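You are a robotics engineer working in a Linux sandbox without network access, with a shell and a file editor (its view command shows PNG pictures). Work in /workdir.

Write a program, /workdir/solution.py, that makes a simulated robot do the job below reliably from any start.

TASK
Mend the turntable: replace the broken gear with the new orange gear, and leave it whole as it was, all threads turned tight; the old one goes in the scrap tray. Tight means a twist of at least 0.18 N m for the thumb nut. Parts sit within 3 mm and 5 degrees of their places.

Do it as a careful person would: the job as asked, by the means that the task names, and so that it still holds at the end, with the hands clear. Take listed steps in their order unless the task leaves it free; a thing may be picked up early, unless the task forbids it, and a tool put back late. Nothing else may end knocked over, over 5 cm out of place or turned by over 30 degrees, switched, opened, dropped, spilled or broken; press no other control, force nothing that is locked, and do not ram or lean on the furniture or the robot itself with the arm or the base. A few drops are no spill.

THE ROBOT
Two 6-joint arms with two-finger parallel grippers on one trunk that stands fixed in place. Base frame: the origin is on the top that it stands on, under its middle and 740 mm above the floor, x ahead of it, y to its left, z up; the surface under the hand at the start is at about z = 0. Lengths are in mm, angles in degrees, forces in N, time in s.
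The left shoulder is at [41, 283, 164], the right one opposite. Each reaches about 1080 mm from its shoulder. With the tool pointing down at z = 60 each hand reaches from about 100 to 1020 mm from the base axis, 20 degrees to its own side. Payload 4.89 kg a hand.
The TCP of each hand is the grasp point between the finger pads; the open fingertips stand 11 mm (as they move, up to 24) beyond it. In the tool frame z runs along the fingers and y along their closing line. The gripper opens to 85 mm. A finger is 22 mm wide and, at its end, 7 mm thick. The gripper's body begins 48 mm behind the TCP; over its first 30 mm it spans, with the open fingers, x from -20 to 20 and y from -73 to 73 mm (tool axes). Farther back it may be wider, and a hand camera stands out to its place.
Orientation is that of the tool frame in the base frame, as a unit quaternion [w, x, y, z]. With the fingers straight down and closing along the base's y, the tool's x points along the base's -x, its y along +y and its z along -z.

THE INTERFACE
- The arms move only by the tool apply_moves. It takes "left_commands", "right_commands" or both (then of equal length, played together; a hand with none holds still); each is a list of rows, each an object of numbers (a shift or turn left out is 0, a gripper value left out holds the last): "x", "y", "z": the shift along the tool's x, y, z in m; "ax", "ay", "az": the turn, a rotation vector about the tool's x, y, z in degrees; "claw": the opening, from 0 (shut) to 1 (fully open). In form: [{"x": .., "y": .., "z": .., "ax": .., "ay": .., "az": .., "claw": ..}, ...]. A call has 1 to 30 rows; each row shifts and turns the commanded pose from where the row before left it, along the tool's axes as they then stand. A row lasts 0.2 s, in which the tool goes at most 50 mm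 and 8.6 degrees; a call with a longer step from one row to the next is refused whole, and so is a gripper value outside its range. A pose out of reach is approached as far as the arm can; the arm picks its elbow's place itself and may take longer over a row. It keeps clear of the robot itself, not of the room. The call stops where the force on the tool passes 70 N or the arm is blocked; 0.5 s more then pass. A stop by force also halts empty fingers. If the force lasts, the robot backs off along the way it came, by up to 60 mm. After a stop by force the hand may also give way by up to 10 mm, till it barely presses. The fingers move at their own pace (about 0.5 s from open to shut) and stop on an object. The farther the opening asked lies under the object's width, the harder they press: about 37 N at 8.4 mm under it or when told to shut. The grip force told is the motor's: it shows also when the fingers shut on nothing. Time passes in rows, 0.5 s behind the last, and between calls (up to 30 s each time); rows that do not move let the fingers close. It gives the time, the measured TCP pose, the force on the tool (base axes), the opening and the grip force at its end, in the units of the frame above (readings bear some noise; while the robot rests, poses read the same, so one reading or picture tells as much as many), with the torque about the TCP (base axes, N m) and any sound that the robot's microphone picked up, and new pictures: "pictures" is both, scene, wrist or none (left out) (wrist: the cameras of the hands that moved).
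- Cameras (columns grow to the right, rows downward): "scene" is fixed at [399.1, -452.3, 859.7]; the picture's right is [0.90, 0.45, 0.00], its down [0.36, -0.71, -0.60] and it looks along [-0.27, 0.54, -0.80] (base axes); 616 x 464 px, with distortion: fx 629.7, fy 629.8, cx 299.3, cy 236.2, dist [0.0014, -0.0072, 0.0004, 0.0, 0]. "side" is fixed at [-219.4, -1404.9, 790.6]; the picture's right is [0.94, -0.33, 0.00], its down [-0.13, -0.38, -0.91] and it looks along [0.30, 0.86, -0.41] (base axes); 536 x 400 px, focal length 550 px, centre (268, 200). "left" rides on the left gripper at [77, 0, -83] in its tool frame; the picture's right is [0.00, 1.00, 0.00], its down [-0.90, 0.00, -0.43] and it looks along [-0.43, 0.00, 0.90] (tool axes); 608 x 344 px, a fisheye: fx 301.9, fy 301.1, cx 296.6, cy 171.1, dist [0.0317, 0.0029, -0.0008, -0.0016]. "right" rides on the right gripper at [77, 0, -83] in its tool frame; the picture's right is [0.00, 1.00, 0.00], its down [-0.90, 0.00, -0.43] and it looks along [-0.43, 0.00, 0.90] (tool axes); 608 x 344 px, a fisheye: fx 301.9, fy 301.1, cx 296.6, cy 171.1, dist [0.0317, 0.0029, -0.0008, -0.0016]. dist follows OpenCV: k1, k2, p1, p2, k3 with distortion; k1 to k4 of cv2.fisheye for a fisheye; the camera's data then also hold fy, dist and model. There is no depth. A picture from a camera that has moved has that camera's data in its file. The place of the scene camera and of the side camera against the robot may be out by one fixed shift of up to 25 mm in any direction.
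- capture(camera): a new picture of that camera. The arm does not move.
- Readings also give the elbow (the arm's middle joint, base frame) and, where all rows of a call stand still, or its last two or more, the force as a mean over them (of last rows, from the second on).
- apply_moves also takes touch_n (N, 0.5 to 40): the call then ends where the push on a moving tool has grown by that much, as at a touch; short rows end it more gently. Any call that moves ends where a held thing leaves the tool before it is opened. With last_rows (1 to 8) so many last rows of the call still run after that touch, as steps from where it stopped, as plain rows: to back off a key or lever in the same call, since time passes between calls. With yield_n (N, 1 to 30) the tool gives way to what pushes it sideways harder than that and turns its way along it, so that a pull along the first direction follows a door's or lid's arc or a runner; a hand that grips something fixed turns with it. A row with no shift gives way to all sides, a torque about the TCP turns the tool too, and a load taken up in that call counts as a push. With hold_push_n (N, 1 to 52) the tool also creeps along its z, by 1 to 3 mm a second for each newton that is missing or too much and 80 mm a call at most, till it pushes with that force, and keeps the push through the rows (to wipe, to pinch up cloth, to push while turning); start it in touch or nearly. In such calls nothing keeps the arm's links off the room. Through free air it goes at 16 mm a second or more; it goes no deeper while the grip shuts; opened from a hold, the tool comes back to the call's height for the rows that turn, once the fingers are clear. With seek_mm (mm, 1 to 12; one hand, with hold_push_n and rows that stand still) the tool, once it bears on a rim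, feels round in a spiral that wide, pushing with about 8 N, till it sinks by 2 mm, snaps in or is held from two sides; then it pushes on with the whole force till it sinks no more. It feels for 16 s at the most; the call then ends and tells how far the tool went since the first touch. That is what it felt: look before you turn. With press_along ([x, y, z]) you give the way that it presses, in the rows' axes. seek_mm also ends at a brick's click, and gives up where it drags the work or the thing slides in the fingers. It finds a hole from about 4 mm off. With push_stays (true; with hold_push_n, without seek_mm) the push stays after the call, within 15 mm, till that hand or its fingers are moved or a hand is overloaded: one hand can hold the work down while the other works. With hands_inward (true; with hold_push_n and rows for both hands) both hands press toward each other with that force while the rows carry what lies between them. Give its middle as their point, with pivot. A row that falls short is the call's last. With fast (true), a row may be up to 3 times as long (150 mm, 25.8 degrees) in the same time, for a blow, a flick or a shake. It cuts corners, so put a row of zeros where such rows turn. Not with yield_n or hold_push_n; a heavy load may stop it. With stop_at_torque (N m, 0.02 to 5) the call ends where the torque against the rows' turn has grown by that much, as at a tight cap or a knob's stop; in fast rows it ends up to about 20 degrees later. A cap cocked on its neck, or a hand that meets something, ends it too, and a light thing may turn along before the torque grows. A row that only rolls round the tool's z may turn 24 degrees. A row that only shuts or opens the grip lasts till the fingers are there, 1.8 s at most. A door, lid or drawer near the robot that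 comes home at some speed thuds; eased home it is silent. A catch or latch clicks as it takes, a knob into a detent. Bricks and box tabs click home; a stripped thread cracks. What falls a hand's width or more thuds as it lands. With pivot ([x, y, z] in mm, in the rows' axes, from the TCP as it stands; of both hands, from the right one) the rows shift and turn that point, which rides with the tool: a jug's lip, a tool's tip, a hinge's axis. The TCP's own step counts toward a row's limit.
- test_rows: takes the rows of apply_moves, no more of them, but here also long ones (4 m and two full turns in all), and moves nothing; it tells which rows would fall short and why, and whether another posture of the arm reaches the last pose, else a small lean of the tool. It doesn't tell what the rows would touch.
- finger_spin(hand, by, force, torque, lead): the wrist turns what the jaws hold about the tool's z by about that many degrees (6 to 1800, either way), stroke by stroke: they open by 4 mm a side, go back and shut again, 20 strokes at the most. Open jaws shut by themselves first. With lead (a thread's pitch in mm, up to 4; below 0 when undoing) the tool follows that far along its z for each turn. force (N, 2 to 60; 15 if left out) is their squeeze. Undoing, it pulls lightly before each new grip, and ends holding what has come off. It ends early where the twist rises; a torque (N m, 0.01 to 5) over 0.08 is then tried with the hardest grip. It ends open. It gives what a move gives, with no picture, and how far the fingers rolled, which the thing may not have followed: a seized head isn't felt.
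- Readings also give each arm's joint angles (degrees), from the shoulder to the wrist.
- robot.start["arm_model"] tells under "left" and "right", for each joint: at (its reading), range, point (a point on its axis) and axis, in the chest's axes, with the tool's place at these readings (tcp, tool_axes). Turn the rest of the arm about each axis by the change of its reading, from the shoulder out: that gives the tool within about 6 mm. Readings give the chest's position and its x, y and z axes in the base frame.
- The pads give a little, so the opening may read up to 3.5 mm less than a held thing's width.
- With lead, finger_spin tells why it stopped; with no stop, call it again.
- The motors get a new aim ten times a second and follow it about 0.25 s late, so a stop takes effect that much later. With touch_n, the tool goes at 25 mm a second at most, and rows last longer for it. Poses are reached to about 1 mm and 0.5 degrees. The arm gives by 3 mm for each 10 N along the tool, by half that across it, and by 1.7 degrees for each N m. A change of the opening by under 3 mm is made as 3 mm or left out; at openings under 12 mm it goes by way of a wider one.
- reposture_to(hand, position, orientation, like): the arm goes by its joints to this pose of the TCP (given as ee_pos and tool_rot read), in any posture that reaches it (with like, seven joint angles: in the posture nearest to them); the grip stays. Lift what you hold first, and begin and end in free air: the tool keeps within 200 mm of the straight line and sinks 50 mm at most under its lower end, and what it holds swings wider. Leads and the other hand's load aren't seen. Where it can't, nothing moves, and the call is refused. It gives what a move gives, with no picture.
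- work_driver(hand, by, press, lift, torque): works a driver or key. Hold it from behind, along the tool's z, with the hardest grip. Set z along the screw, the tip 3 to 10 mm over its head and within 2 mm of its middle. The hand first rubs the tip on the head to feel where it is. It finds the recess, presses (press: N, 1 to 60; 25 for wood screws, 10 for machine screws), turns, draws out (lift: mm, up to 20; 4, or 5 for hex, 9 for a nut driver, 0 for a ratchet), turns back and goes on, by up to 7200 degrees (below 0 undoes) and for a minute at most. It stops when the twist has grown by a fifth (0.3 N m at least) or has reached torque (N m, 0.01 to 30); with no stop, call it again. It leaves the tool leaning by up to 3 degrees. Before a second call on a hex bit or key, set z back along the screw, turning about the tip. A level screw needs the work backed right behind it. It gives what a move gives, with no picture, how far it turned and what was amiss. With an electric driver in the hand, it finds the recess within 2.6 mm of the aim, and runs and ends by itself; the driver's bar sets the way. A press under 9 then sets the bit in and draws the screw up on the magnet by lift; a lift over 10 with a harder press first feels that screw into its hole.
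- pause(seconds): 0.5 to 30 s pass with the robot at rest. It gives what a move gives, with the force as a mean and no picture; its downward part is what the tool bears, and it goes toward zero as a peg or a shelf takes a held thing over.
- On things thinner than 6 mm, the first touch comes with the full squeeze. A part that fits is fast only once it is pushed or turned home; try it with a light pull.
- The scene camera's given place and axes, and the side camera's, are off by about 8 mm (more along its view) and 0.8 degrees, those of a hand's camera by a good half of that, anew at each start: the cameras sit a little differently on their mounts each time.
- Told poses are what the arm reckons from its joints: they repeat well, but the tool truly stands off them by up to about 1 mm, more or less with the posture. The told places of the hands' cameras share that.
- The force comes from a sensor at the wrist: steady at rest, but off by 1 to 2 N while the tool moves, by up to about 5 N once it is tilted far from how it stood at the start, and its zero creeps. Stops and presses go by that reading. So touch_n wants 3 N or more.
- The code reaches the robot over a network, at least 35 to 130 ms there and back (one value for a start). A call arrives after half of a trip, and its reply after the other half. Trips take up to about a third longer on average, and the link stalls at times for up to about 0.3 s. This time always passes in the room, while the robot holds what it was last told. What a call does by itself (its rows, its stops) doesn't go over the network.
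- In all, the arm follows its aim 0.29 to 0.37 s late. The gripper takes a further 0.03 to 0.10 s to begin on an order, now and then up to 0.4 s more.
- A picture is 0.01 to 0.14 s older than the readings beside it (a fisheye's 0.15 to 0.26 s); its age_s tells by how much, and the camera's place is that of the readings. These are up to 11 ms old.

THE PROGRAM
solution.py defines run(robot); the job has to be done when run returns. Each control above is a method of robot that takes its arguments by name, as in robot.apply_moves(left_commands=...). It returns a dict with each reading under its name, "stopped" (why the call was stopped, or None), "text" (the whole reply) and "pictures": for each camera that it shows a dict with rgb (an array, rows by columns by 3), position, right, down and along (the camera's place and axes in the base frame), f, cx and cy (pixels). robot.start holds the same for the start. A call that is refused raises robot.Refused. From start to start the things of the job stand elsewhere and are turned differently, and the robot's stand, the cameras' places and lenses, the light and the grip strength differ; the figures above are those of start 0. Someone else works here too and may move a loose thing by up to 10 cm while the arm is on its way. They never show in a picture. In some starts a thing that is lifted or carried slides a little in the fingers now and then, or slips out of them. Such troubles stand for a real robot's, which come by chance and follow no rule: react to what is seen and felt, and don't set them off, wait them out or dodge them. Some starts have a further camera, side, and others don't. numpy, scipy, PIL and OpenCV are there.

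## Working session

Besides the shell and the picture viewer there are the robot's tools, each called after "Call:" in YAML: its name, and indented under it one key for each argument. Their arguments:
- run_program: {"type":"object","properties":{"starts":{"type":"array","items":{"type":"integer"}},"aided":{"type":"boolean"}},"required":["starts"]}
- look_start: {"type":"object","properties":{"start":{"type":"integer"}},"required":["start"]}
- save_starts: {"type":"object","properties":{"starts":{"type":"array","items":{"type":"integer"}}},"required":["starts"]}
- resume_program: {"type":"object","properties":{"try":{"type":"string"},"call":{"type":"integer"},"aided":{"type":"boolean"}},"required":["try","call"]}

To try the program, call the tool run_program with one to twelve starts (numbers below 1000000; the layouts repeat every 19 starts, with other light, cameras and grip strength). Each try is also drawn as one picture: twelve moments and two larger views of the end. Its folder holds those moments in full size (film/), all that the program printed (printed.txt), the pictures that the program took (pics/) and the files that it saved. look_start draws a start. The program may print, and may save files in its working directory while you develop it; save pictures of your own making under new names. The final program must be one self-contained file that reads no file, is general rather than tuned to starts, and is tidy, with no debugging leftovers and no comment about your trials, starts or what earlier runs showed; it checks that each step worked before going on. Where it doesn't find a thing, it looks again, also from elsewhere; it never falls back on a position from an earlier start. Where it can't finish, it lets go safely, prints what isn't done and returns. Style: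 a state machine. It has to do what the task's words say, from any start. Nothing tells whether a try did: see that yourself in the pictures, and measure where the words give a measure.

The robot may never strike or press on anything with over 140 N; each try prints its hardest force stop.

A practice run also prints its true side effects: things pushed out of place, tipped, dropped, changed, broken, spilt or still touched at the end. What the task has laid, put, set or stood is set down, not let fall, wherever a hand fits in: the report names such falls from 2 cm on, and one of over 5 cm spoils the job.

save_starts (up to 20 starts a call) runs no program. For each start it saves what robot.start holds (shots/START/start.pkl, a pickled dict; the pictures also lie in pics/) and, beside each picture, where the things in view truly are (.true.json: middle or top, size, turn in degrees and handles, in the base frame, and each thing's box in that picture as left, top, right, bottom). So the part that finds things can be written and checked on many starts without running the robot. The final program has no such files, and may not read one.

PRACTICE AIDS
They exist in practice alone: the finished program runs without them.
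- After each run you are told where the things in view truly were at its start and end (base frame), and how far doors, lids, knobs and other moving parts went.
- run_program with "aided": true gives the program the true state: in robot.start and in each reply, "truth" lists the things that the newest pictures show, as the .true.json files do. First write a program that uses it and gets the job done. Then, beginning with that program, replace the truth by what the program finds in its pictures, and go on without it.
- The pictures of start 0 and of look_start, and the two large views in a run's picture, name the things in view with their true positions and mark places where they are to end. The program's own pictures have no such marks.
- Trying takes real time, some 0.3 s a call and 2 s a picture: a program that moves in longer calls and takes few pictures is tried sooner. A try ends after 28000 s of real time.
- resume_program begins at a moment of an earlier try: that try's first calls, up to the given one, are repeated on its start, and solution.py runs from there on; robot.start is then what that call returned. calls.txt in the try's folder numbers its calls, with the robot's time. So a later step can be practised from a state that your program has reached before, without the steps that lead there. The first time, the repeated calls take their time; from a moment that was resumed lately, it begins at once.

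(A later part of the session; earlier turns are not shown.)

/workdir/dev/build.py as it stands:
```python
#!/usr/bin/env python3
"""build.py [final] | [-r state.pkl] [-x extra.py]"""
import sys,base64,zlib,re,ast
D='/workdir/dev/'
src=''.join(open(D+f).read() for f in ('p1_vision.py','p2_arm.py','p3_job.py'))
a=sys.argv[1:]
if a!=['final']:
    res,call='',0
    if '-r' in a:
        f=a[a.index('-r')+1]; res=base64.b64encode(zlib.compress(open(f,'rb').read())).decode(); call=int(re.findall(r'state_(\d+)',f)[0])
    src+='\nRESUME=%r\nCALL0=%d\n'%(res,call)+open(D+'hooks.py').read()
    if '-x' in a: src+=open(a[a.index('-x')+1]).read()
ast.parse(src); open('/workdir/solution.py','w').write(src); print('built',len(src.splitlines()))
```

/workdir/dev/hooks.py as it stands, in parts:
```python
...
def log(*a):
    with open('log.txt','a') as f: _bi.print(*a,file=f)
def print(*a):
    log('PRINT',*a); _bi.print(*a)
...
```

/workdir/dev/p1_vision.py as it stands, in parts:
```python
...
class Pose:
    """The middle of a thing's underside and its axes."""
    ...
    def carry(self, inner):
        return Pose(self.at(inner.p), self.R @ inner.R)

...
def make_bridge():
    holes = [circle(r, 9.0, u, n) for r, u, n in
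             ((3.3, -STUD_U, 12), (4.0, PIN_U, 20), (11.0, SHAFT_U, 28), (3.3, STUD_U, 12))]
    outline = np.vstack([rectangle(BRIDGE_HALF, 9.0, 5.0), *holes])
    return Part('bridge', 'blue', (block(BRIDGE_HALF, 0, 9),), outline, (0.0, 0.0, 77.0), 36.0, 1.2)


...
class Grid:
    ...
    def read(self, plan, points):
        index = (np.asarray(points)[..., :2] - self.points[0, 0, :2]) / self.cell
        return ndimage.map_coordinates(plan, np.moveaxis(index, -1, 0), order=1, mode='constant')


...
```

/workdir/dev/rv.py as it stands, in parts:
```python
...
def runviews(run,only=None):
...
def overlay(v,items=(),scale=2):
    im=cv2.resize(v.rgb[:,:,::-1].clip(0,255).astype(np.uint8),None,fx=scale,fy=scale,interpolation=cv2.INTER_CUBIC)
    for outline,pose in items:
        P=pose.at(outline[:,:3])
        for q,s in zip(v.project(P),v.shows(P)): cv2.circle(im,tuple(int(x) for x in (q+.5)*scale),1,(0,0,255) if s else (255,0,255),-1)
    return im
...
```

```bash
cd /workdir/runs; grep -h "screw_down\|  insert" 015_start*/log.txt | awk '{if($1=="screw_down") printf "T%s ", $NF; else printf "i%s ", $NF}'; echo; grep -h "seen_height" 015_start*/log.txt | awk '{printf "%s ", $NF}'; echo;  grep -ho "'sound[^}]*}" 015_start*/log.txt | sort | uniq -c; for s in 39 41 49; do grep -B16 "screw_down" 015_start$s/log.txt | grep "#" | awk '{for(i=1;i<=NF;i++) if($i=="mz") printf "%s/%s ", $8,$(i+1)}'; echo; done; grep -c "seek_mm\|hold_push" 015_start*/log.txt
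```

```text
i-0.20 i0.10 i0.06 i-0.50 T0.27 i-0.60 T0.30 i0.10 i-0.50 i0.00 i-0.40 T0.31 i-0.80 T0.30 i0.10 i0.30 i-0.09 i-0.90 T0.31 i-0.79 T0.28 i-0.20 i0.10 i-0.19 i-0.30 T0.27 i-0.50 T0.27 i-0.20 i-0.40 i0.40 i-0.50 T0.31 i-0.59 T0.27 i-0.00 i-0.20 i0.10 i-0.89 T0.28 i-0.90 T0.30 i-0.30 i-0.20 i-0.10 i-0.60 T0.29 i-0.49 T0.26 i-0.30 i0.30 i0.00 i-0.60 T0.27 i-2.30 T0.28 i-0.30 i0.30 i0.09 i-0.90 T0.29 i-0.40 T0.26 i0.10 i-0.10 i-0.20 i-0.80 T0.26 i-0.50 T0.30 i-0.30 i0.20 i-0.20 i0.38 T0.29 i-0.50 T0.28 i0.20 
0.42 5.63 0.24 5.86 0.89 0.16 5.69 0.39 5.46 0.13 0.22 5.07 0.33 5.71 0.79 -0.17 5.24 0.50 5.25 -0.18 0.27 5.59 -0.41 5.06 0.02 -0.04 5.48 -0.05 5.52 0.58 -0.05 5.59 0.52 6.12 0.11 0.19 5.30 0.24 5.47 0.49 0.04 5.34 -0.12 5.64 -0.02 -0.14 5.50 -0.13 5.22 0.09 -0.27 4.95 -0.09 4.70 -0.49 
y-140.2/0.0 y-106.3/-0.04 y-106.3/-0.01 y-140.4/-0.02 y-140.5/0.0 y10.4/-0.06 y7.6/0.06 y4.7/0.07 y1.8/0.11 y-1.1/0.14 y-4.1/0.14 y-7.1/0.18 y-9.9/0.28 y-13.1/0.28 y-13.6/-0.01 y-13.6/0.0 y-153.9/-0.01 y-154.0/-0.02 y-119.7/-0.02 y-119.7/-0.01 y-153.8/0.0 y-153.8/-0.01 y-38.6/-0.09 y-41.4/0.05 y-44.2/0.08 y-47.3/0.11 y-50.1/0.18 y-53.1/0.2 y-55.9/0.3 y-58.9/0.38 y-59.5/-0.01 y-59.3/-0.01 
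y-98.3/-0.02 y-132.0/-0.02 y-132.0/0.0 y-97.9/-0.01 y-97.9/-0.01 y-132.4/0.0 y-132.2/0.01 y19.1/0.05 y17.1/0.15 y14.1/0.17 y11.1/0.22 y8.3/0.22 y5.0/0.3 y2.3/0.35 y1.8/0.0 y1.8/-0.02 y-107.2/0.04 y-107.2/0.02 y-141.0/-0.01 y-140.8/-0.01 y-7.6/-0.07 y-10.4/0.03 y-13.2/0.02 y-16.3/0.04 y-19.3/0.11 y-22.1/0.09 y-25.2/0.22 y-28.1/0.23 y-30.9/0.3 y-33.7/0.4 y-34.3/0.02 y-34.2/-0.01 
y7.3/-0.09 y5.0/0.07 y2.2/0.08 y-0.9/0.1 y-3.8/0.11 y-6.9/0.07 y-9.9/-0.02 y-12.9/-0.02 y-16.0/0.02 y-18.8/0.07 y-21.5/0.17 y-24.8/0.18 y-27.5/0.32 y-30.4/0.29 y-31.0/-0.01 y-31.0/-0.01 y-119.5/0.02 y-119.5/-0.01 y-153.7/-0.01 y-153.7/-0.01 y-9.4/-0.11 y-11.9/-0.01 y-15.1/0.01 y-17.9/0.11 y-21.0/0.1 y-23.9/0.11 y-26.8/0.25 y-29.5/0.23 y-32.5/0.28 y-35.6/0.38 y-36.3/0.01 y-36.3/-0.01 
015_start38/log.txt:0
015_start39/log.txt:0
015_start40/log.txt:0
015_start41/log.txt:3
015_start42/log.txt:1
015_start43/log.txt:0
015_start44/log.txt:2
015_start45/log.txt:0
015_start46/log.txt:1
015_start47/log.txt:1
015_start48/log.txt:0
015_start49/log.txt:2
```

```bash
cd /workdir/runs; grep -B18 "insert.*=> -2.30" 015_start46/log.txt | cut -c1-170; grep -h "#" 015_start*/log.txt | grep -o "{'[a-z_ ]*'" | sort | uniq -c;  for s in 41 49 44; do grep -B1 -A3 "hold_push" 015_start$s/log.txt | cut -c1-200; done
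```

```text
  fit_outline [V343] arr P(191.8,57.6,0.0 y-55.6 t0.0) arr [] [1.50 1.00] => [P(191.7,57.9,0.0 y-55.6 t0.0) 1.00]
  #344 712.6 r n2 191.9 57.3 84.5 y-269.9 f 0.2 -0.6 0.1 mz 0.02 w 44.5 g0   
  #345 713.6 r n1 191.0 57.2 52.0 y-269.9 f 1.0 -0.5 0.0 mz 0.02 w 44.5 g0   
  #346 715.2 r n4 191.6 57.8 52.1 y-269.9 f 0.5 0.1 0.1 mz 0.01 w 44.5 g0   
  #347 717.0 r n1 191.2 57.5 25.7 y-269.9 f 0.3 -0.5 0.0 mz 0.02 w 44.5 g0 {'touch_n': 6}  
  #348 718.5 r n3 191.2 57.6 26.0 y-269.9 f 0.3 -0.6 0.5 mz 0.02 w 25.9 g33   
  #349 719.6 r n2 191.4 57.3 58.3 y-269.9 f 0.9 -0.3 -0.7 mz 0.0 w 25.9 g33   
  #350 724.0 r n17 320.9 -40.0 137.0 y-158.4 f 0.4 0.1 -0.6 mz 0.01 w 25.9 g33   
  fit_outline [V351] arr P(320.6,-40.2,111.0 y55.8 t0.3) arr [] => [P(320.7,-39.9,111.4 y55.8 t0.3) 0.94]
  fit_outline [V351] arr P(320.6,-40.2,108.0 y55.8 t0.3) arr [] => [P(320.9,-39.9,111.5 y55.8 t0.3) 0.92]
  fit_outline [V351] arr P(320.6,-40.2,105.0 y55.8 t0.3) arr [] => [P(313.7,-42.0,97.4 y55.8 t0.3) 0.21]
  fit_outline [V351] arr P(320.6,-40.2,102.0 y55.8 t0.3) arr [] => [P(327.6,-37.9,111.0 y55.8 t0.3) 0.35]
  fit_outline [V351] arr P(320.6,-40.2,111.0 y55.8 t0.3) arr [] => [P(320.4,-40.1,111.0 y55.8 t0.3) 0.96]
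  #352 725.1 r n1 319.6 -40.7 130.9 y-158.4 f 0.8 -0.2 -0.2 mz 0.01 w 25.9 g33   
  #353 726.6 r n4 319.6 -40.2 128.8 y-158.4 f 0.5 -0.1 -0.4 mz 0.01 w 25.9 g33   
  #354 728.2 r n4 320.1 -40.3 129.0 y-158.4 f 0.3 0.1 -0.7 mz 0.01 w 25.9 g33   
  #355 729.5 r n4 320.0 -40.4 122.5 y-158.4 f 0.2 -0.2 -0.8 mz 0.01 w 25.9 g33 {'touch_n': 6}  STOP the force on the tool 
  #356 747.3 r n3 320.0 -40.5 116.2 y-157.2 f 0.5 -0.8 7.2 mz -0.02 w 25.9 g32 {'hold_push_n': 9, 'seek_mm': 1.5} {'the right tool went since the first touch': [0.0, 0.0,
  insert P(319.8,-40.5,92.5 y56.1 t0.0) 98.00 5.00 => -2.30
     10 {'hold_push_n'
    159 {'stop_at_torque'
     10 {'the right tool went since the first touch'
    480 {'touch_n'
  #234 461.5 r n14 220.3 147.6 131.2 y90.0 f 0.2 -0.3 -0.7 mz 0.0 w 35.9 g32 {'touch_n': 6}  STOP the force on the tool 
  #235 480.8 r n3 220.2 147.8 101.4 y-269.4 f 0.6 1.2 6.7 mz -0.38 w 35.9 g32 {'hold_push_n': 9, 'seek_mm': 1.5} {'the right tool went since the first touch': [0.1, -0.1, -0.1]} 
  insert P(220.2,148.6,77.0 y90.0 t0.0) 120.00 1.00 => -0.09
  #236 482.7 r n1 220.2 147.8 101.4 y-269.4 f 0.3 -0.4 -0.4 mz -0.02 w 50.4 g0   
  #237 483.6 r n1 221.4 147.5 117.2 y90.0 f 0.3 -0.4 -0.6 mz -0.01 w 50.4 g0   
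--
  #328 679.3 r n4 220.9 58.6 121.1 y-140.7 f -0.6 -0.1 -0.8 mz -0.01 w 23.9 g32 {'touch_n': 6}  STOP the force on the tool 
  #329 697.0 r n3 220.8 58.1 118.1 y-140.1 f -1.9 -1.6 7.2 mz -0.03 w 23.9 g32 {'hold_push_n': 9, 'seek_mm': 1.5} {'the right tool went since the first touch': [0.1, 0.1, 0.0]} 
  insert P(220.5,58.4,92.5 y56.3 t0.0) 98.00 5.00 => -0.79
  #330 701.3 r n16 220.8 58.4 117.1 y-107.7 f -0.3 -3.1 7.9 mz 0.02 w 23.9 g32 {'stop_at_torque': 0.12}  
  #331 702.9 r n1 220.8 58.4 117.0 y-107.7 f 0.7 -0.6 -0.1 mz 0.01 w 38.4 g0   
--
  #399 854.3 r n6 221.0 186.8 147.2 y-260.2 f 0.3 0.5 1.4 mz -0.01 w 46.0 g32 {'touch_n': 6}  STOP the force on the tool 
  #400 860.2 r n3 221.2 186.9 138.4 y-260.2 f 0.1 -1.3 6.0 mz 0.01 w 46.0 g31 {'hold_push_n': 9, 'seek_mm': 1.5} {'the right tool went since the first touch': [0.3, 0.2, -8.7]} STOP it sank and bears 
  insert P(221.0,187.8,107.0 y9.7 t0.0) 120.00 8.00 => -0.20
  #401 862.4 r n7 221.0 186.9 138.4 y-269.7 f -0.2 -0.5 0.2 mz 0.0 w 46.0 g32 {'stop_at_torque': 0.15}  
  #402 863.5 r n1 221.0 186.9 138.4 y-269.7 f 0.2 -0.2 0.1 mz 0.0 w 60.5 g0   
  #241 481.7 r n13 319.4 98.6 131.4 y-269.4 f 0.1 0.5 -1.0 mz 0.02 w 36.0 g36 {'touch_n': 6}  STOP the force on the tool 
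  #242 501.1 r n3 319.4 98.8 101.4 y-268.7 f -1.1 0.9 6.1 mz -0.37 w 36.0 g36 {'hold_push_n': 9, 'seek_mm': 1.5} {'the right tool went since the first touch': [-0.1, 0.0, 0.0]} 
  insert P(319.1,99.4,77.0 y90.6 t0.0) 120.00 1.00 => -0.20
  #243 502.6 r n1 319.3 98.8 101.3 y-268.9 f -0.1 0.2 -0.1 mz 0.0 w 50.4 g0   
  #244 503.6 r n1 319.5 98.6 116.6 y-269.4 f -0.2 -0.4 -0.3 mz -0.02 w 50.4 g0   
--
  #426 906.2 r n6 318.5 139.6 147.9 y87.2 f 0.5 -0.4 -1.5 mz -0.01 w 45.9 g36 {'touch_n': 6}  STOP the force on the tool 
  #427 924.1 r n3 318.6 139.7 138.9 y88.1 f -0.2 -2.3 6.2 mz -0.02 w 45.9 g36 {'hold_push_n': 9, 'seek_mm': 1.5} {'the right tool went since the first touch': [-0.1, 0.2, 0.0]} 
  insert P(318.3,139.7,107.0 y-3.4 t0.0) 120.00 8.00 => 0.20
  #428 926.1 r n4 318.7 139.7 138.9 y89.7 f 0.6 -5.3 6.9 mz -0.03 w 45.9 g35 {'stop_at_torque': 0.15}  
  #429 928.1 r n1 318.7 139.6 138.8 y89.7 f 0.4 -0.9 -0.5 mz -0.01 w 60.3 g0   
  #208 432.3 r n12 319.7 42.7 93.8 y-261.7 f 0.6 1.9 -3.6 mz -0.19 w 20.3 g40 {'touch_n': 6}  STOP the force on the tool 
  #209 449.7 r n3 319.6 43.4 87.9 y-262.1 f -0.4 1.0 8.2 mz 0.01 w 20.3 g40 {'hold_push_n': 9, 'seek_mm': 1.5} {'the right tool went since the first touch': [0.0, 0.5, -5.2]} 
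  insert P(320.1,42.9,50.0 y64.5 t0.0) 87.00 13.00 => -0.20
  #210 451.3 r n1 319.6 43.4 87.9 y-262.1 f 0.3 0.4 0.6 mz 0.01 w 34.4 g0   
  #211 452.3 r n1 319.4 42.0 119.6 y-261.1 f 0.0 0.6 0.5 mz 0.02 w 34.4 g0   
--
  #388 863.1 r n6 320.2 89.6 147.1 y-264.7 f 0.2 0.8 1.2 mz 0.01 w 46.0 g40 {'touch_n': 6}  STOP the force on the tool 
  #389 867.5 r n3 320.2 89.5 138.3 y-264.7 f 0.3 0.5 5.9 mz 0.0 w 46.0 g40 {'hold_push_n': 9, 'seek_mm': 1.5} {'the right tool went since the first touch': [-0.2, -0.1, -8.6]} STOP it sank and bears a
  insert P(320.2,89.7,107.0 y5.3 t0.0) 120.00 8.00 => -0.30
  #390 869.2 r n5 320.1 89.4 138.2 y89.8 f -0.1 1.2 0.5 mz 0.01 w 46.0 g40 {'stop_at_torque': 0.15}  
  #391 870.4 r n1 320.1 89.4 138.2 y89.8 f 0.0 1.4 0.4 mz 0.01 w 60.4 g0   
```

```bash
cd /workdir/runs; python3 - <<'EOF'
import re,glob,numpy as np
for f in sorted(glob.glob('015_start*/log.txt')):
    L=open(f).read().splitlines(); out=[]; first=None; st=''
    for l in L:
        m=re.match(r'STATE (.*) call',l)
        if m: st=''.join(w[0] for w in m.group(1).split() if w!='the'); out.append('|'+st)
        m=re.match(r'  fit_outline \[V\d+ V\d+\] arr P\([-\d.]+,[-\d.]+,0.0 .*=> \[P\(([-\d.]+),([-\d.]+),0.0 y([-\d.]+)',l)
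        if m:
            v=np.array(list(map(float,m.groups())))
            if first is None: first=v; last=v
            if np.abs(v-last).max()>0.45: out.append('(%.1f %.1f %.1f)'%tuple(v-last))
            last=v
    print(f[9:11],' '.join(o for i,o in enumerate(out) if o[0]=='(' or (i+1<len(out) and out[i+1][0]=='(')),'TOTAL %.1f %.1f %.1f'%tuple(last-first))
EOF
```

```text
38 |tofn (0.2 -0.8 0.2) |tob (0.0 0.5 -0.2) TOTAL 0.4 -0.5 0.0
39 |tofn (0.2 -0.7 0.3) TOTAL -0.1 -1.2 0.4
40 |tofn (-0.1 -0.8 0.0) TOTAL -0.8 -0.5 -0.2
41 |tofn (0.1 -0.5 -0.1) |fnn (0.3 -0.7 0.3) (0.4 -0.6 0.2) TOTAL 0.9 -1.7 0.3
42  TOTAL -0.5 -0.8 0.0
43 |tofn (-0.1 -0.6 0.1) TOTAL -0.3 -0.6 0.0
44 |tofn (0.0 -0.5 0.0) TOTAL 0.7 -0.9 -0.3
45 |tofn (-0.5 -0.3 -0.3) TOTAL -1.5 -0.3 -0.3
46 |tofn (-0.4 -1.0 0.0) TOTAL 0.2 -0.8 0.1
47 |tofn (-0.1 -0.6 0.1) |ffn (0.5 0.3 0.0) TOTAL -0.8 -0.7 0.2
48 |tofn (-0.5 -0.6 -0.3) TOTAL -0.8 -1.1 -0.3
49 |tofn (-0.6 -0.5 -0.1) |tob (0.0 0.2 0.5) |ffn (-0.5 0.4 0.1) TOTAL -1.3 -0.4 0.6
```

```bash
cd /workdir/dev
python3 build.py
```

```text
built 1936
```

Call:
run_program:
  starts: [50,51,52,53,54,55,56,31,32,33,34,35]
  aided: false

```text
start 50: the program ran to its end; ended at 863 s after 427 calls; force stops 0; side effects: none; picture: runs/017_start50/film.png
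truly, at the start (base frame, mm): teal gear middle [320.0, 40.0, 85.0], turned -90.0 degrees; orange gear middle [215.0, 57.0, 13.0], turned 151.0 degrees; blue bridge middle [320.0, 0.0, 82.0], turned -90.0 degrees; dotted platter middle [320.0, 40.0, 120.0], turned -90.0 degrees; thumb nut middle [320.0, -90.0, 94.0], turned -90.0 degrees; broken gear middle [320.0, -7.0, 63.0], turned -90.0 degrees; scrap tray top [429.0, -271.0, 4.0], turned -66.0 degrees; leaflet middle [671.0, 24.0, 133.0], turned -74.0 degrees; scrap tray middle [429.0, -271.0, 11.0], turned -66.0 degrees; turntable housing middle [320.0, 0.0, 49.0], turned -90.0 degrees
truly, at the end (base frame, mm): teal gear middle [320.0, 40.0, 85.0], turned -90.0 degrees; orange gear middle [320.0, -7.0, 63.0], turned -142.0 degrees; blue bridge middle [320.0, 0.0, 81.0], turned -90.0 degrees; dotted platter middle [320.0, 40.0, 120.0], turned -90.0 degrees; thumb nut middle [319.0, -90.0, 94.0], turned -33.0 degrees; broken gear middle [430.0, -272.0, 17.0], turned -90.0 degrees; scrap tray top [429.0, -271.0, 4.0], turned -66.0 degrees; turntable housing middle [320.0, 0.0, 49.0], turned -91.0 degrees; leaflet middle [671.0, 24.0, 133.0], turned -74.0 degrees; scrap tray middle [429.0, -271.0, 11.0], turned -66.0 degrees
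fit the bridge: the bridge has shifted in the fingers

start 51: the program ran to its end; ended at 840 s after 409 calls; force stops 0; side effects: none; picture: runs/017_start51/film.png
truly, at the start (base frame, mm): teal gear middle [320.0, 140.0, 85.0], turned -90.0 degrees; orange gear middle [355.0, 317.0, 13.0], turned 129.0 degrees; blue bridge middle [320.0, 100.0, 82.0], turned -90.0 degrees; dotted platter middle [320.0, 140.0, 120.0], turned -90.0 degrees; thumb nut middle [320.0, 190.0, 94.0], turned -90.0 degrees; thumb nut middle [320.0, 10.0, 94.0], turned -90.0 degrees; broken gear middle [320.0, 93.0, 63.0], turned -90.0 degrees; scrap tray top [314.0, -192.0, 4.0], turned -56.0 degrees; leaflet middle [597.0, 10.0, 133.0], turned -92.0 degrees; filament spool middle [670.0, 660.0, 32.0], turned -90.0 degrees; scrap tray middle [314.0, -192.0, 11.0], turned -56.0 degrees
truly, at the end (base frame, mm): teal gear middle [319.0, 139.0, 85.0], turned -90.0 degrees; orange gear middle [319.0, 92.0, 63.0], turned 140.0 degrees; blue bridge middle [319.0, 98.0, 81.0], turned -90.0 degrees; dotted platter middle [319.0, 139.0, 120.0], turned -90.0 degrees; thumb nut middle [319.0, 189.0, 94.0], turned -25.0 degrees; thumb nut middle [319.0, 9.0, 94.0], turned -23.0 degrees; broken gear middle [312.0, -193.0, 17.0], turned -90.0 degrees; scrap tray top [314.0, -192.0, 4.0], turned -56.0 degrees; turntable housing middle [319.0, 99.0, 49.0], turned -90.0 degrees; leaflet middle [597.0, 10.0, 133.0], turned -92.0 degrees; scrap tray middle [314.0, -192.0, 11.0], turned -56.0 degrees

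start 52: the program ran to its end; ended at 854 s after 394 calls; force stops 0; side effects: none; picture: runs/017_start52/film.png
truly, at the start (base frame, mm): teal gear middle [220.0, 140.0, 85.0], turned -90.0 degrees; orange gear middle [253.0, 318.0, 13.0], turned -49.0 degrees; blue bridge middle [220.0, 100.0, 82.0], turned -90.0 degrees; dotted platter middle [220.0, 140.0, 120.0], turned -90.0 degrees; thumb nut middle [220.0, 190.0, 94.0], turned -90.0 degrees; thumb nut middle [220.0, 10.0, 94.0], turned -90.0 degrees; broken gear middle [220.0, 93.0, 63.0], turned -90.0 degrees; scrap tray top [269.0, -127.0, 4.0], turned -87.0 degrees; leaflet middle [479.0, 50.0, 133.0], turned -81.0 degrees; scrap tray middle [269.0, -127.0, 11.0], turned -87.0 degrees; turntable housing middle [220.0, 100.0, 49.0], turned -90.0 degrees; filament spool middle [570.0, 660.0, 32.0], turned -90.0 degrees
truly, at the end (base frame, mm): teal gear middle [220.0, 140.0, 85.0], turned -90.0 degrees; orange gear middle [220.0, 93.0, 63.0], turned -40.0 degrees; blue bridge middle [220.0, 100.0, 81.0], turned -90.0 degrees; dotted platter middle [220.0, 140.0, 120.0], turned -90.0 degrees; thumb nut middle [220.0, 190.0, 94.0], turned -69.0 degrees; thumb nut middle [219.0, 10.0, 94.0], turned 33.0 degrees; broken gear middle [271.0, -129.0, 17.0], turned -90.0 degrees; scrap tray top [269.0, -127.0, 4.0], turned -87.0 degrees; turntable housing middle [220.0, 100.0, 49.0], turned -91.0 degrees; leaflet middle [479.0, 50.0, 133.0], turned -81.0 degrees; scrap tray middle [269.0, -127.0, 11.0], turned -87.0 degrees

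start 53: the program ran to its end; ended at 816 s after 406 calls; force stops 0; side effects: none; picture: runs/017_start53/film.png
truly, at the start (base frame, mm): teal gear middle [320.0, 40.0, 85.0], turned -90.0 degrees; orange gear middle [396.0, 156.0, 13.0], turned -7.0 degrees; blue bridge middle [320.0, 0.0, 82.0], turned -90.0 degrees; dotted platter middle [320.0, 40.0, 120.0], turned -90.0 degrees; thumb nut middle [320.0, 90.0, 94.0], turned -90.0 degrees; thumb nut middle [320.0, -90.0, 94.0], turned -90.0 degrees; broken gear middle [320.0, -7.0, 63.0], turned -90.0 degrees; scrap tray top [431.0, -292.0, 4.0], turned -69.0 degrees; leaflet middle [628.0, -49.0, 133.0], turned -96.0 degrees; scrap tray middle [431.0, -292.0, 11.0], turned -69.0 degrees; turntable housing middle [320.0, 0.0, 49.0], turned -90.0 degrees
truly, at the end (base frame, mm): teal gear middle [320.0, 38.0, 85.0], turned -90.0 degrees; orange gear middle [321.0, -8.0, 63.0], turned -14.0 degrees; blue bridge middle [320.0, -2.0, 81.0], turned -90.0 degrees; dotted platter middle [320.0, 38.0, 120.0], turned -90.0 degrees; thumb nut middle [320.0, -92.0, 94.0], turned 3.0 degrees; broken gear middle [431.0, -294.0, 17.0], turned -90.0 degrees; scrap tray top [431.0, -292.0, 4.0], turned -69.0 degrees; turntable housing middle [320.0, -2.0, 49.0], turned -90.0 degrees; leaflet middle [628.0, -49.0, 133.0], turned -96.0 degrees

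start 54: the program ran to its end; ended at 896 s after 417 calls; force stops 0; side effects: none; picture: runs/017_start54/film.png
truly, at the start (base frame, mm): teal gear middle [220.0, 40.0, 85.0], turned -90.0 degrees; orange gear middle [270.0, 208.0, 13.0], turned -93.0 degrees; blue bridge middle [220.0, 0.0, 82.0], turned -90.0 degrees; dotted platter middle [220.0, 40.0, 120.0], turned -90.0 degrees; thumb nut middle [220.0, -90.0, 94.0], turned -90.0 degrees; broken gear middle [220.0, -7.0, 63.0], turned -90.0 degrees; scrap tray top [305.0, -291.0, 4.0], turned -110.0 degrees; leaflet middle [484.0, 79.0, 133.0], turned -81.0 degrees; stepper motor middle [600.0, -580.0, 31.0], turned -75.0 degrees; scrap tray middle [305.0, -291.0, 11.0], turned -110.0 degrees
truly, at the end (base frame, mm): teal gear middle [220.0, 39.0, 85.0], turned -89.0 degrees; orange gear middle [219.0, -7.0, 63.0], turned -89.0 degrees; blue bridge middle [219.0, -1.0, 81.0], turned -90.0 degrees; dotted platter middle [220.0, 40.0, 120.0], turned -90.0 degrees; thumb nut middle [219.0, -91.0, 94.0], turned 9.0 degrees; broken gear middle [305.0, -290.0, 17.0], turned -90.0 degrees; scrap tray top [305.0, -291.0, 4.0], turned -110.0 degrees; turntable housing middle [219.0, -1.0, 49.0], turned -90.0 degrees; leaflet middle [484.0, 79.0, 133.0], turned -81.0 degrees

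start 55: the program ran to its end; ended at 815 s after 393 calls; force stops 0; side effects: none; picture: runs/017_start55/film.png
truly, at the start (base frame, mm): teal gear middle [270.0, 90.0, 85.0], turned -90.0 degrees; orange gear middle [391.0, 335.0, 13.0], turned 26.0 degrees; blue bridge middle [270.0, 50.0, 82.0], turned -90.0 degrees; dotted platter middle [270.0, 90.0, 120.0], turned -90.0 degrees; thumb nut middle [270.0, 140.0, 94.0], turned -90.0 degrees; thumb nut middle [270.0, -40.0, 94.0], turned -90.0 degrees; broken gear middle [270.0, 43.0, 63.0], turned -90.0 degrees; scrap tray top [333.0, -195.0, 4.0], turned -93.0 degrees; leaflet middle [617.0, -19.0, 133.0], turned -110.0 degrees; scrap tray middle [333.0, -195.0, 11.0], turned -93.0 degrees; filament spool middle [620.0, 610.0, 32.0], turned -90.0 degrees
truly, at the end (base frame, mm): teal gear middle [270.0, 90.0, 85.0], turned -90.0 degrees; orange gear middle [270.0, 43.0, 63.0], turned 13.0 degrees; blue bridge middle [270.0, 49.0, 81.0], turned -90.0 degrees; dotted platter middle [270.0, 90.0, 120.0], turned -92.0 degrees; thumb nut middle [270.0, 140.0, 94.0], turned 23.0 degrees; thumb nut middle [270.0, -40.0, 94.0], turned -20.0 degrees; broken gear middle [334.0, -197.0, 17.0], turned -90.0 degrees; scrap tray top [334.0, -195.0, 4.0], turned -93.0 degrees; turntable housing middle [270.0, 50.0, 49.0], turned -90.0 degrees; scrap tray middle [334.0, -195.0, 11.0], turned -93.0 degrees; leaflet middle [617.0, -19.0, 133.0], turned -110.0 degrees

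start 56: the program ran to its end; ended at 837 s after 401 calls; force stops 0; side effects: none; picture: runs/017_start56/film.png
truly, at the start (base frame, mm): teal gear middle [320.0, 140.0, 85.0], turned -90.0 degrees; orange gear middle [212.0, 276.0, 13.0], turned 173.0 degrees; blue bridge middle [320.0, 100.0, 82.0], turned -90.0 degrees; dotted platter middle [320.0, 140.0, 120.0], turned -90.0 degrees; thumb nut middle [320.0, 10.0, 94.0], turned -90.0 degrees; broken gear middle [320.0, 93.0, 63.0], turned -90.0 degrees; scrap tray top [451.0, -196.0, 4.0], turned -54.0 degrees; leaflet middle [558.0, 121.0, 133.0], turned -78.0 degrees; scrap tray middle [451.0, -196.0, 11.0], turned -54.0 degrees; turntable housing middle [320.0, 100.0, 49.0], turned -90.0 degrees
truly, at the end (base frame, mm): teal gear middle [320.0, 140.0, 85.0], turned -90.0 degrees; orange gear middle [320.0, 93.0, 63.0], turned 167.0 degrees; blue bridge middle [319.0, 99.0, 81.0], turned -90.0 degrees; dotted platter middle [320.0, 140.0, 120.0], turned -91.0 degrees; thumb nut middle [319.0, 9.0, 94.0], turned 12.0 degrees; broken gear middle [449.0, -196.0, 17.0], turned -90.0 degrees; scrap tray top [451.0, -196.0, 4.0], turned -54.0 degrees; turntable housing middle [319.0, 99.0, 49.0], turned -90.0 degrees; leaflet middle [558.0, 121.0, 133.0], turned -78.0 degrees

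start 31: the program ran to its end; ended at 877 s after 399 calls; force stops 0; side effects: none; picture: runs/017_start31/film.png
truly, at the start (base frame, mm): teal gear middle [320.0, 40.0, 85.0], turned -90.0 degrees; orange gear middle [215.0, 57.0, 13.0], turned 151.0 degrees; blue bridge middle [320.0, 0.0, 82.0], turned -90.0 degrees; dotted platter middle [320.0, 40.0, 120.0], turned -90.0 degrees; thumb nut middle [320.0, -90.0, 94.0], turned -90.0 degrees; broken gear middle [320.0, -7.0, 63.0], turned -90.0 degrees; scrap tray top [429.0, -271.0, 4.0], turned -66.0 degrees; leaflet middle [671.0, 24.0, 133.0], turned -74.0 degrees; scrap tray middle [429.0, -271.0, 11.0], turned -66.0 degrees; turntable housing middle [320.0, 0.0, 49.0], turned -90.0 degrees
truly, at the end (base frame, mm): teal gear middle [319.0, 40.0, 85.0], turned -90.0 degrees; orange gear middle [319.0, -7.0, 63.0], turned -142.0 degrees; blue bridge middle [319.0, -1.0, 81.0], turned -90.0 degrees; dotted platter middle [319.0, 40.0, 120.0], turned -90.0 degrees; thumb nut middle [319.0, -90.0, 94.0], turned 33.0 degrees; broken gear middle [430.0, -271.0, 17.0], turned -90.0 degrees; scrap tray top [429.0, -271.0, 4.0], turned -66.0 degrees; turntable housing middle [319.0, 0.0, 49.0], turned -90.0 degrees; leaflet middle [671.0, 24.0, 133.0], turned -74.0 degrees; scrap tray middle [429.0, -271.0, 11.0], turned -66.0 degrees

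start 32: the program ran to its end; ended at 820 s after 404 calls; force stops 0; side effects: none; picture: runs/017_start32/film.png
truly, at the start (base frame, mm): teal gear middle [320.0, 140.0, 85.0], turned -90.0 degrees; orange gear middle [355.0, 316.0, 13.0], turned 129.0 degrees; blue bridge middle [320.0, 100.0, 82.0], turned -90.0 degrees; dotted platter middle [320.0, 140.0, 120.0], turned -90.0 degrees; thumb nut middle [320.0, 190.0, 94.0], turned -90.0 degrees; thumb nut middle [320.0, 10.0, 94.0], turned -90.0 degrees; broken gear middle [320.0, 93.0, 63.0], turned -90.0 degrees; scrap tray top [314.0, -192.0, 4.0], turned -56.0 degrees; leaflet middle [597.0, 10.0, 133.0], turned -92.0 degrees; scrap tray middle [314.0, -192.0, 11.0], turned -56.0 degrees; turntable housing middle [320.0, 100.0, 49.0], turned -90.0 degrees; stepper motor middle [700.0, -480.0, 31.0], turned -75.0 degrees; filament spool middle [670.0, 660.0, 32.0], turned -90.0 degrees
truly, at the end (base frame, mm): teal gear middle [320.0, 140.0, 85.0], turned -90.0 degrees; orange gear middle [320.0, 93.0, 63.0], turned 141.0 degrees; blue bridge middle [320.0, 100.0, 81.0], turned -90.0 degrees; dotted platter middle [320.0, 140.0, 120.0], turned -88.0 degrees; thumb nut middle [319.0, 190.0, 94.0], turned -11.0 degrees; thumb nut middle [319.0, 10.0, 94.0], turned 1.0 degrees; broken gear middle [312.0, -193.0, 17.0], turned -90.0 degrees; scrap tray top [314.0, -192.0, 4.0], turned -56.0 degrees; turntable housing middle [319.0, 100.0, 49.0], turned -90.0 degrees; leaflet middle [597.0, 10.0, 133.0], turned -92.0 degrees; scrap tray middle [314.0, -192.0, 11.0], turned -56.0 degrees

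start 33: the program ran to its end; ended at 851 s after 397 calls; force stops 0; side effects: none; picture: runs/017_start33/film.png
truly, at the start (base frame, mm): teal gear middle [220.0, 140.0, 85.0], turned -90.0 degrees; orange gear middle [253.0, 318.0, 13.0], turned -49.0 degrees; blue bridge middle [220.0, 100.0, 82.0], turned -90.0 degrees; dotted platter middle [220.0, 140.0, 120.0], turned -90.0 degrees; thumb nut middle [220.0, 190.0, 94.0], turned -90.0 degrees; thumb nut middle [220.0, 10.0, 94.0], turned -90.0 degrees; broken gear middle [220.0, 93.0, 63.0], turned -90.0 degrees; scrap tray top [269.0, -127.0, 4.0], turned -87.0 degrees; leaflet middle [479.0, 50.0, 133.0], turned -81.0 degrees; filament spool middle [570.0, 660.0, 32.0], turned -90.0 degrees; scrap tray middle [269.0, -127.0, 11.0], turned -87.0 degrees
truly, at the end (base frame, mm): teal gear middle [220.0, 139.0, 85.0], turned -89.0 degrees; orange gear middle [220.0, 92.0, 63.0], turned -38.0 degrees; blue bridge middle [220.0, 99.0, 81.0], turned -90.0 degrees; dotted platter middle [220.0, 140.0, 120.0], turned -90.0 degrees; thumb nut middle [219.0, 189.0, 94.0], turned -22.0 degrees; thumb nut middle [220.0, 9.0, 94.0], turned -10.0 degrees; broken gear middle [271.0, -129.0, 17.0], turned -90.0 degrees; scrap tray top [269.0, -127.0, 4.0], turned -87.0 degrees; turntable housing middle [220.0, 99.0, 49.0], turned -90.0 degrees; leaflet middle [479.0, 50.0, 133.0], turned -81.0 degrees; scrap tray middle [269.0, -127.0, 11.0], turned -87.0 degrees

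start 34: the program ran to its end; ended at 880 s after 420 calls; force stops 0; side effects: none; picture: runs/017_start34/film.png
truly, at the start (base frame, mm): teal gear middle [320.0, 40.0, 85.0], turned -90.0 degrees; orange gear middle [396.0, 156.0, 13.0], turned -7.0 degrees; blue bridge middle [320.0, 0.0, 82.0], turned -90.0 degrees; dotted platter middle [320.0, 40.0, 120.0], turned -90.0 degrees; thumb nut middle [320.0, 90.0, 94.0], turned -90.0 degrees; thumb nut middle [320.0, -90.0, 94.0], turned -90.0 degrees; broken gear middle [320.0, -7.0, 63.0], turned -90.0 degrees; scrap tray top [431.0, -292.0, 4.0], turned -69.0 degrees; scrap tray middle [431.0, -292.0, 11.0], turned -69.0 degrees; leaflet middle [628.0, -49.0, 133.0], turned -96.0 degrees; stepper motor middle [700.0, -580.0, 31.0], turned -75.0 degrees; turntable housing middle [320.0, 0.0, 49.0], turned -90.0 degrees
truly, at the end (base frame, mm): teal gear middle [320.0, 40.0, 85.0], turned -91.0 degrees; orange gear middle [320.0, -7.0, 63.0], turned -13.0 degrees; blue bridge middle [319.0, -1.0, 81.0], turned -90.0 degrees; dotted platter middle [319.0, 40.0, 120.0], turned -91.0 degrees; thumb nut middle [319.0, -90.0, 94.0], turned -31.0 degrees; broken gear middle [431.0, -294.0, 17.0], turned -90.0 degrees; scrap tray top [431.0, -292.0, 4.0], turned -69.0 degrees; turntable housing middle [319.0, 0.0, 49.0], turned -90.0 degrees; leaflet middle [628.0, -49.0, 133.0], turned -96.0 degrees
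fit the far nut: the fingers missed the far nut

start 35: the program ran to its end; ended at 846 s after 405 calls; force stops 0; side effects: none; picture: runs/017_start35/film.png
truly, at the start (base frame, mm): teal gear middle [220.0, 40.0, 85.0], turned -90.0 degrees; orange gear middle [270.0, 208.0, 13.0], turned -93.0 degrees; blue bridge middle [220.0, 0.0, 82.0], turned -90.0 degrees; dotted platter middle [220.0, 40.0, 120.0], turned -90.0 degrees; thumb nut middle [220.0, -90.0, 94.0], turned -90.0 degrees; broken gear middle [220.0, -7.0, 63.0], turned -90.0 degrees; scrap tray top [305.0, -291.0, 4.0], turned -110.0 degrees; leaflet middle [484.0, 79.0, 133.0], turned -81.0 degrees; stepper motor middle [600.0, -580.0, 31.0], turned -75.0 degrees; scrap tray middle [305.0, -291.0, 11.0], turned -110.0 degrees; filament spool middle [570.0, 560.0, 32.0], turned -90.0 degrees
truly, at the end (base frame, mm): teal gear middle [220.0, 39.0, 85.0], turned -90.0 degrees; orange gear middle [220.0, -8.0, 63.0], turned -90.0 degrees; blue bridge middle [221.0, -2.0, 81.0], turned -90.0 degrees; dotted platter middle [220.0, 38.0, 120.0], turned -91.0 degrees; thumb nut middle [221.0, -91.0, 94.0], turned -29.0 degrees; broken gear middle [305.0, -293.0, 17.0], turned -90.0 degrees; scrap tray top [305.0, -291.0, 4.0], turned -110.0 degrees; turntable housing middle [220.0, -1.0, 49.0], turned -90.0 degrees; leaflet middle [484.0, 79.0, 133.0], turned -81.0 degrees; scrap tray middle [305.0, -291.0, 11.0], turned -110.0 degrees
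```

```bash
cd /workdir/runs; grep -B12 -A8 "PRINT" 017_start50/log.txt | cut -c1-170; grep -A60 "PRINT" 017_start50/log.txt | grep -B6 "insert" | cut -c1-150;  grep -A60 "PRINT" 017_start50/log.txt | grep "fit_outline \[V[0-9]*\] " | cut -c1-150
```

```text
  #224 444.2 r n4 480.6 -3.9 44.0 y89.7 f -0.1 -0.2 0.5 mz 0.01 w 54.3 g0   
  #225 445.7 r n4 480.7 -2.9 44.1 y89.7 f -0.3 -0.3 0.5 mz 0.0 w 54.3 g0   
  #226 447.2 r n4 480.8 -3.9 44.0 y89.7 f -0.3 -0.3 0.4 mz 0.0 w 54.3 g0   
  #227 448.7 r n1 481.2 -3.1 24.6 y89.7 f 0.0 -0.2 0.4 mz -0.01 w 54.3 g0 {'touch_n': 6}  
  #228 450.2 r n3 481.2 -3.1 24.6 y89.7 f -0.3 -0.4 0.6 mz -0.03 w 36.5 g38   
  #229 451.3 r n2 480.7 -3.3 56.8 y89.8 f -0.5 -0.3 -0.9 mz -0.04 w 36.5 g37   
  #230 453.9 r n9 320.0 0.1 157.5 y89.8 f -0.5 -0.3 -0.5 mz -0.01 w 36.5 g38   
  fit_outline [V231] arr P(319.9,-0.3,132.9 y89.9 t0.2) arr (0.00,0.00,1.00) => [P(320.6,-1.6,133.2 y89.4 t0.2) 0.42]
  fit_outline [V231] arr P(319.9,-0.3,129.9 y89.9 t0.2) arr (0.00,0.00,1.00) => [P(319.9,-2.2,133.0 y88.7 t0.2) 0.47]
  fit_outline [V231] arr P(319.9,-0.3,126.9 y89.9 t0.2) arr (0.00,0.00,1.00) => [P(319.7,-6.4,133.5 y88.7 t0.2) 0.52]
  fit_outline [V231] arr P(319.9,-0.3,123.9 y89.9 t0.2) arr (0.00,0.00,1.00) => [P(319.5,-2.7,125.7 y89.4 t0.2) 0.32]
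  fit_outline [V231] arr P(319.9,-0.3,132.9 y89.9 t0.2) arr (0.00,0.00,1.00) => [P(320.6,-1.1,132.9 y89.4 t0.2) 0.44]
PRINT fit the bridge: the bridge has shifted in the fingers
  #232 456.3 r n6 480.2 -3.1 56.9 y89.8 f -0.4 -0.5 -0.4 mz 0.01 w 36.5 g37   
  #233 457.2 r n1 480.2 -4.0 49.3 y89.8 f -0.3 -0.5 -0.3 mz 0.01 w 36.5 g37   
  #234 459.2 r n1 479.3 -4.1 24.7 y89.8 f 0.6 0.3 1.5 mz 0.01 w 36.5 g38 {'touch_n': 3.5}  STOP the force on the tool 
  #235 460.3 r n1 479.2 -4.1 24.7 y89.8 f 0.1 0.0 0.8 mz 0.01 w 50.5 g0   
  #236 461.2 r n1 479.3 -3.9 43.5 y89.8 f -0.3 -0.2 0.3 mz -0.04 w 50.5 g0   
STATE fit the bridge call 236 t 461.2 housing P(319.4,-0.2,0.0 y89.8 t0.0) cpu 14
  #237 462.2 r n1 479.3 -3.9 71.5 y89.8 f -0.1 -0.5 0.1 mz 0.0 w 50.5 g0   
  #238 465.9 r n15 359.6 0.1 171.6 y0.0 f -0.0 -0.2 0.2 mz -0.01 w 85.3 g0   
  fit_outline [V254] arr P(319.2,0.6,132.8 y89.4 t0.1) arr (0.00,0.00,1.00) => [P(319.2,0.6,132.8 y89.4 t0.1) 0.69]
  #255 496.6 r n1 319.5 0.6 151.7 y-269.8 f 0.0 -0.3 -0.1 mz 0.01 w 35.9 g38   
  #256 498.1 r n4 319.5 0.6 149.8 y-269.8 f -0.2 -0.3 -0.3 mz 0.01 w 35.9 g37   
  #257 499.6 r n4 320.2 -0.5 149.2 y-269.8 f -0.1 0.0 -0.2 mz 0.0 w 35.9 g38   
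  #258 501.1 r n4 320.2 -0.5 149.6 y-269.8 f -0.0 -0.1 -0.4 mz 0.01 w 35.9 g37   
  #259 504.8 r n14 320.0 0.0 101.5 y-269.8 f 0.0 -0.1 1.9 mz 0.02 w 35.9 g38 {'touch_n': 6}  STOP the force on the tool 
  insert P(319.7,0.0,77.0 y89.9 t0.0) 120.00 1.00 => -0.00
  fit_outline [V243] arr P(481.1,88.9,0.0 y88.8 t0.0) arr (0.00,0.00,1.00) => [P(481.1,88.5,0.0 y88.8 t0.0) 0.78]
  fit_outline [V243] arr P(481.1,87.9,0.0 y-91.2 t0.0) arr (0.00,0.00,1.00) => [P(481.1,88.5,0.0 y-91.2 t0.0) 0.65]
  fit_outline [V243] arr P(479.4,-5.4,0.2 y88.9 t0.0) arr (0.00,0.00,1.00) => [P(479.4,-5.2,0.2 y89.0 t0.0) 0.38]
  fit_outline [V243] arr P(479.4,-8.4,0.2 y-91.1 t0.0) arr (0.00,0.00,1.00) => [P(479.3,-9.1,0.2 y-90.8 t0.0) 0.33]
  fit_outline [V245] arr P(480.9,88.5,0.0 y88.9 t0.0) arr (0.00,0.00,1.00) => [P(480.8,88.2,0.0 y88.9 t0.0) 0.82]
  fit_outline [V245] arr P(480.9,88.5,0.0 y-91.1 t0.0) arr (0.00,0.00,1.00) => [P(480.8,88.2,0.0 y-91.1 t0.0) 0.73]
  fit_outline [V245] arr P(481.1,88.5,0.0 y88.8 t0.0) arr (0.00,0.00,1.00) => [P(480.8,88.2,0.0 y88.9 t0.0) 0.83]
  fit_outline [V245] arr P(481.1,88.5,0.0 y-91.2 t0.0) arr (0.00,0.00,1.00) => [P(480.8,88.1,0.0 y-91.1 t0.0) 0.73]
  fit_outline [V254] arr P(319.2,0.6,132.8 y89.4 t0.1) arr (0.00,0.00,1.00) => [P(319.2,0.8,133.2 y89.4 t0.1) 0.78]
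  fit_outline [V254] arr P(319.2,0.6,129.8 y89.4 t0.1) arr (0.00,0.00,1.00) => [P(319.2,0.7,133.2 y89.4 t0.1) 0.78]
  fit_outline [V254] arr P(319.2,0.6,126.8 y89.4 t0.1) arr (0.00,0.00,1.00) => [P(319.1,-4.7,132.9 y89.4 t0.1) 0.72]
  fit_outline [V254] arr P(319.2,0.6,123.8 y89.4 t0.1) arr (0.00,0.00,1.00) => [P(318.4,-0.5,127.2 y89.4 t0.1) 0.41]
  fit_outline [V254] arr P(319.2,0.6,132.8 y89.4 t0.1) arr (0.00,0.00,1.00) => [P(319.2,0.6,132.8 y89.4 t0.1) 0.69]
  fit_outline [V271] arr P(192.0,-87.8,0.0 y45.0 t0.0) arr [] [1.50 1.00] => [P(191.8,-87.8,0.0 y45.0 t0.0) 1.00]
```

```bash
cd /workdir/dev; python3 - <<'EOF'
from sv import *
V=runviews('017_start50',only=(231,254))
b=make_bridge(); ims=[]
for n,v in V.items():
    pose=v.tool.carry(Pose(*v.held[1:]))
    ims.append(overlay(v,[(b.outline,pose)],scale=2))
cv2.imwrite('/workdir/pics/v.png',np.vstack(ims))
EOF
```

```text
(no output)
```

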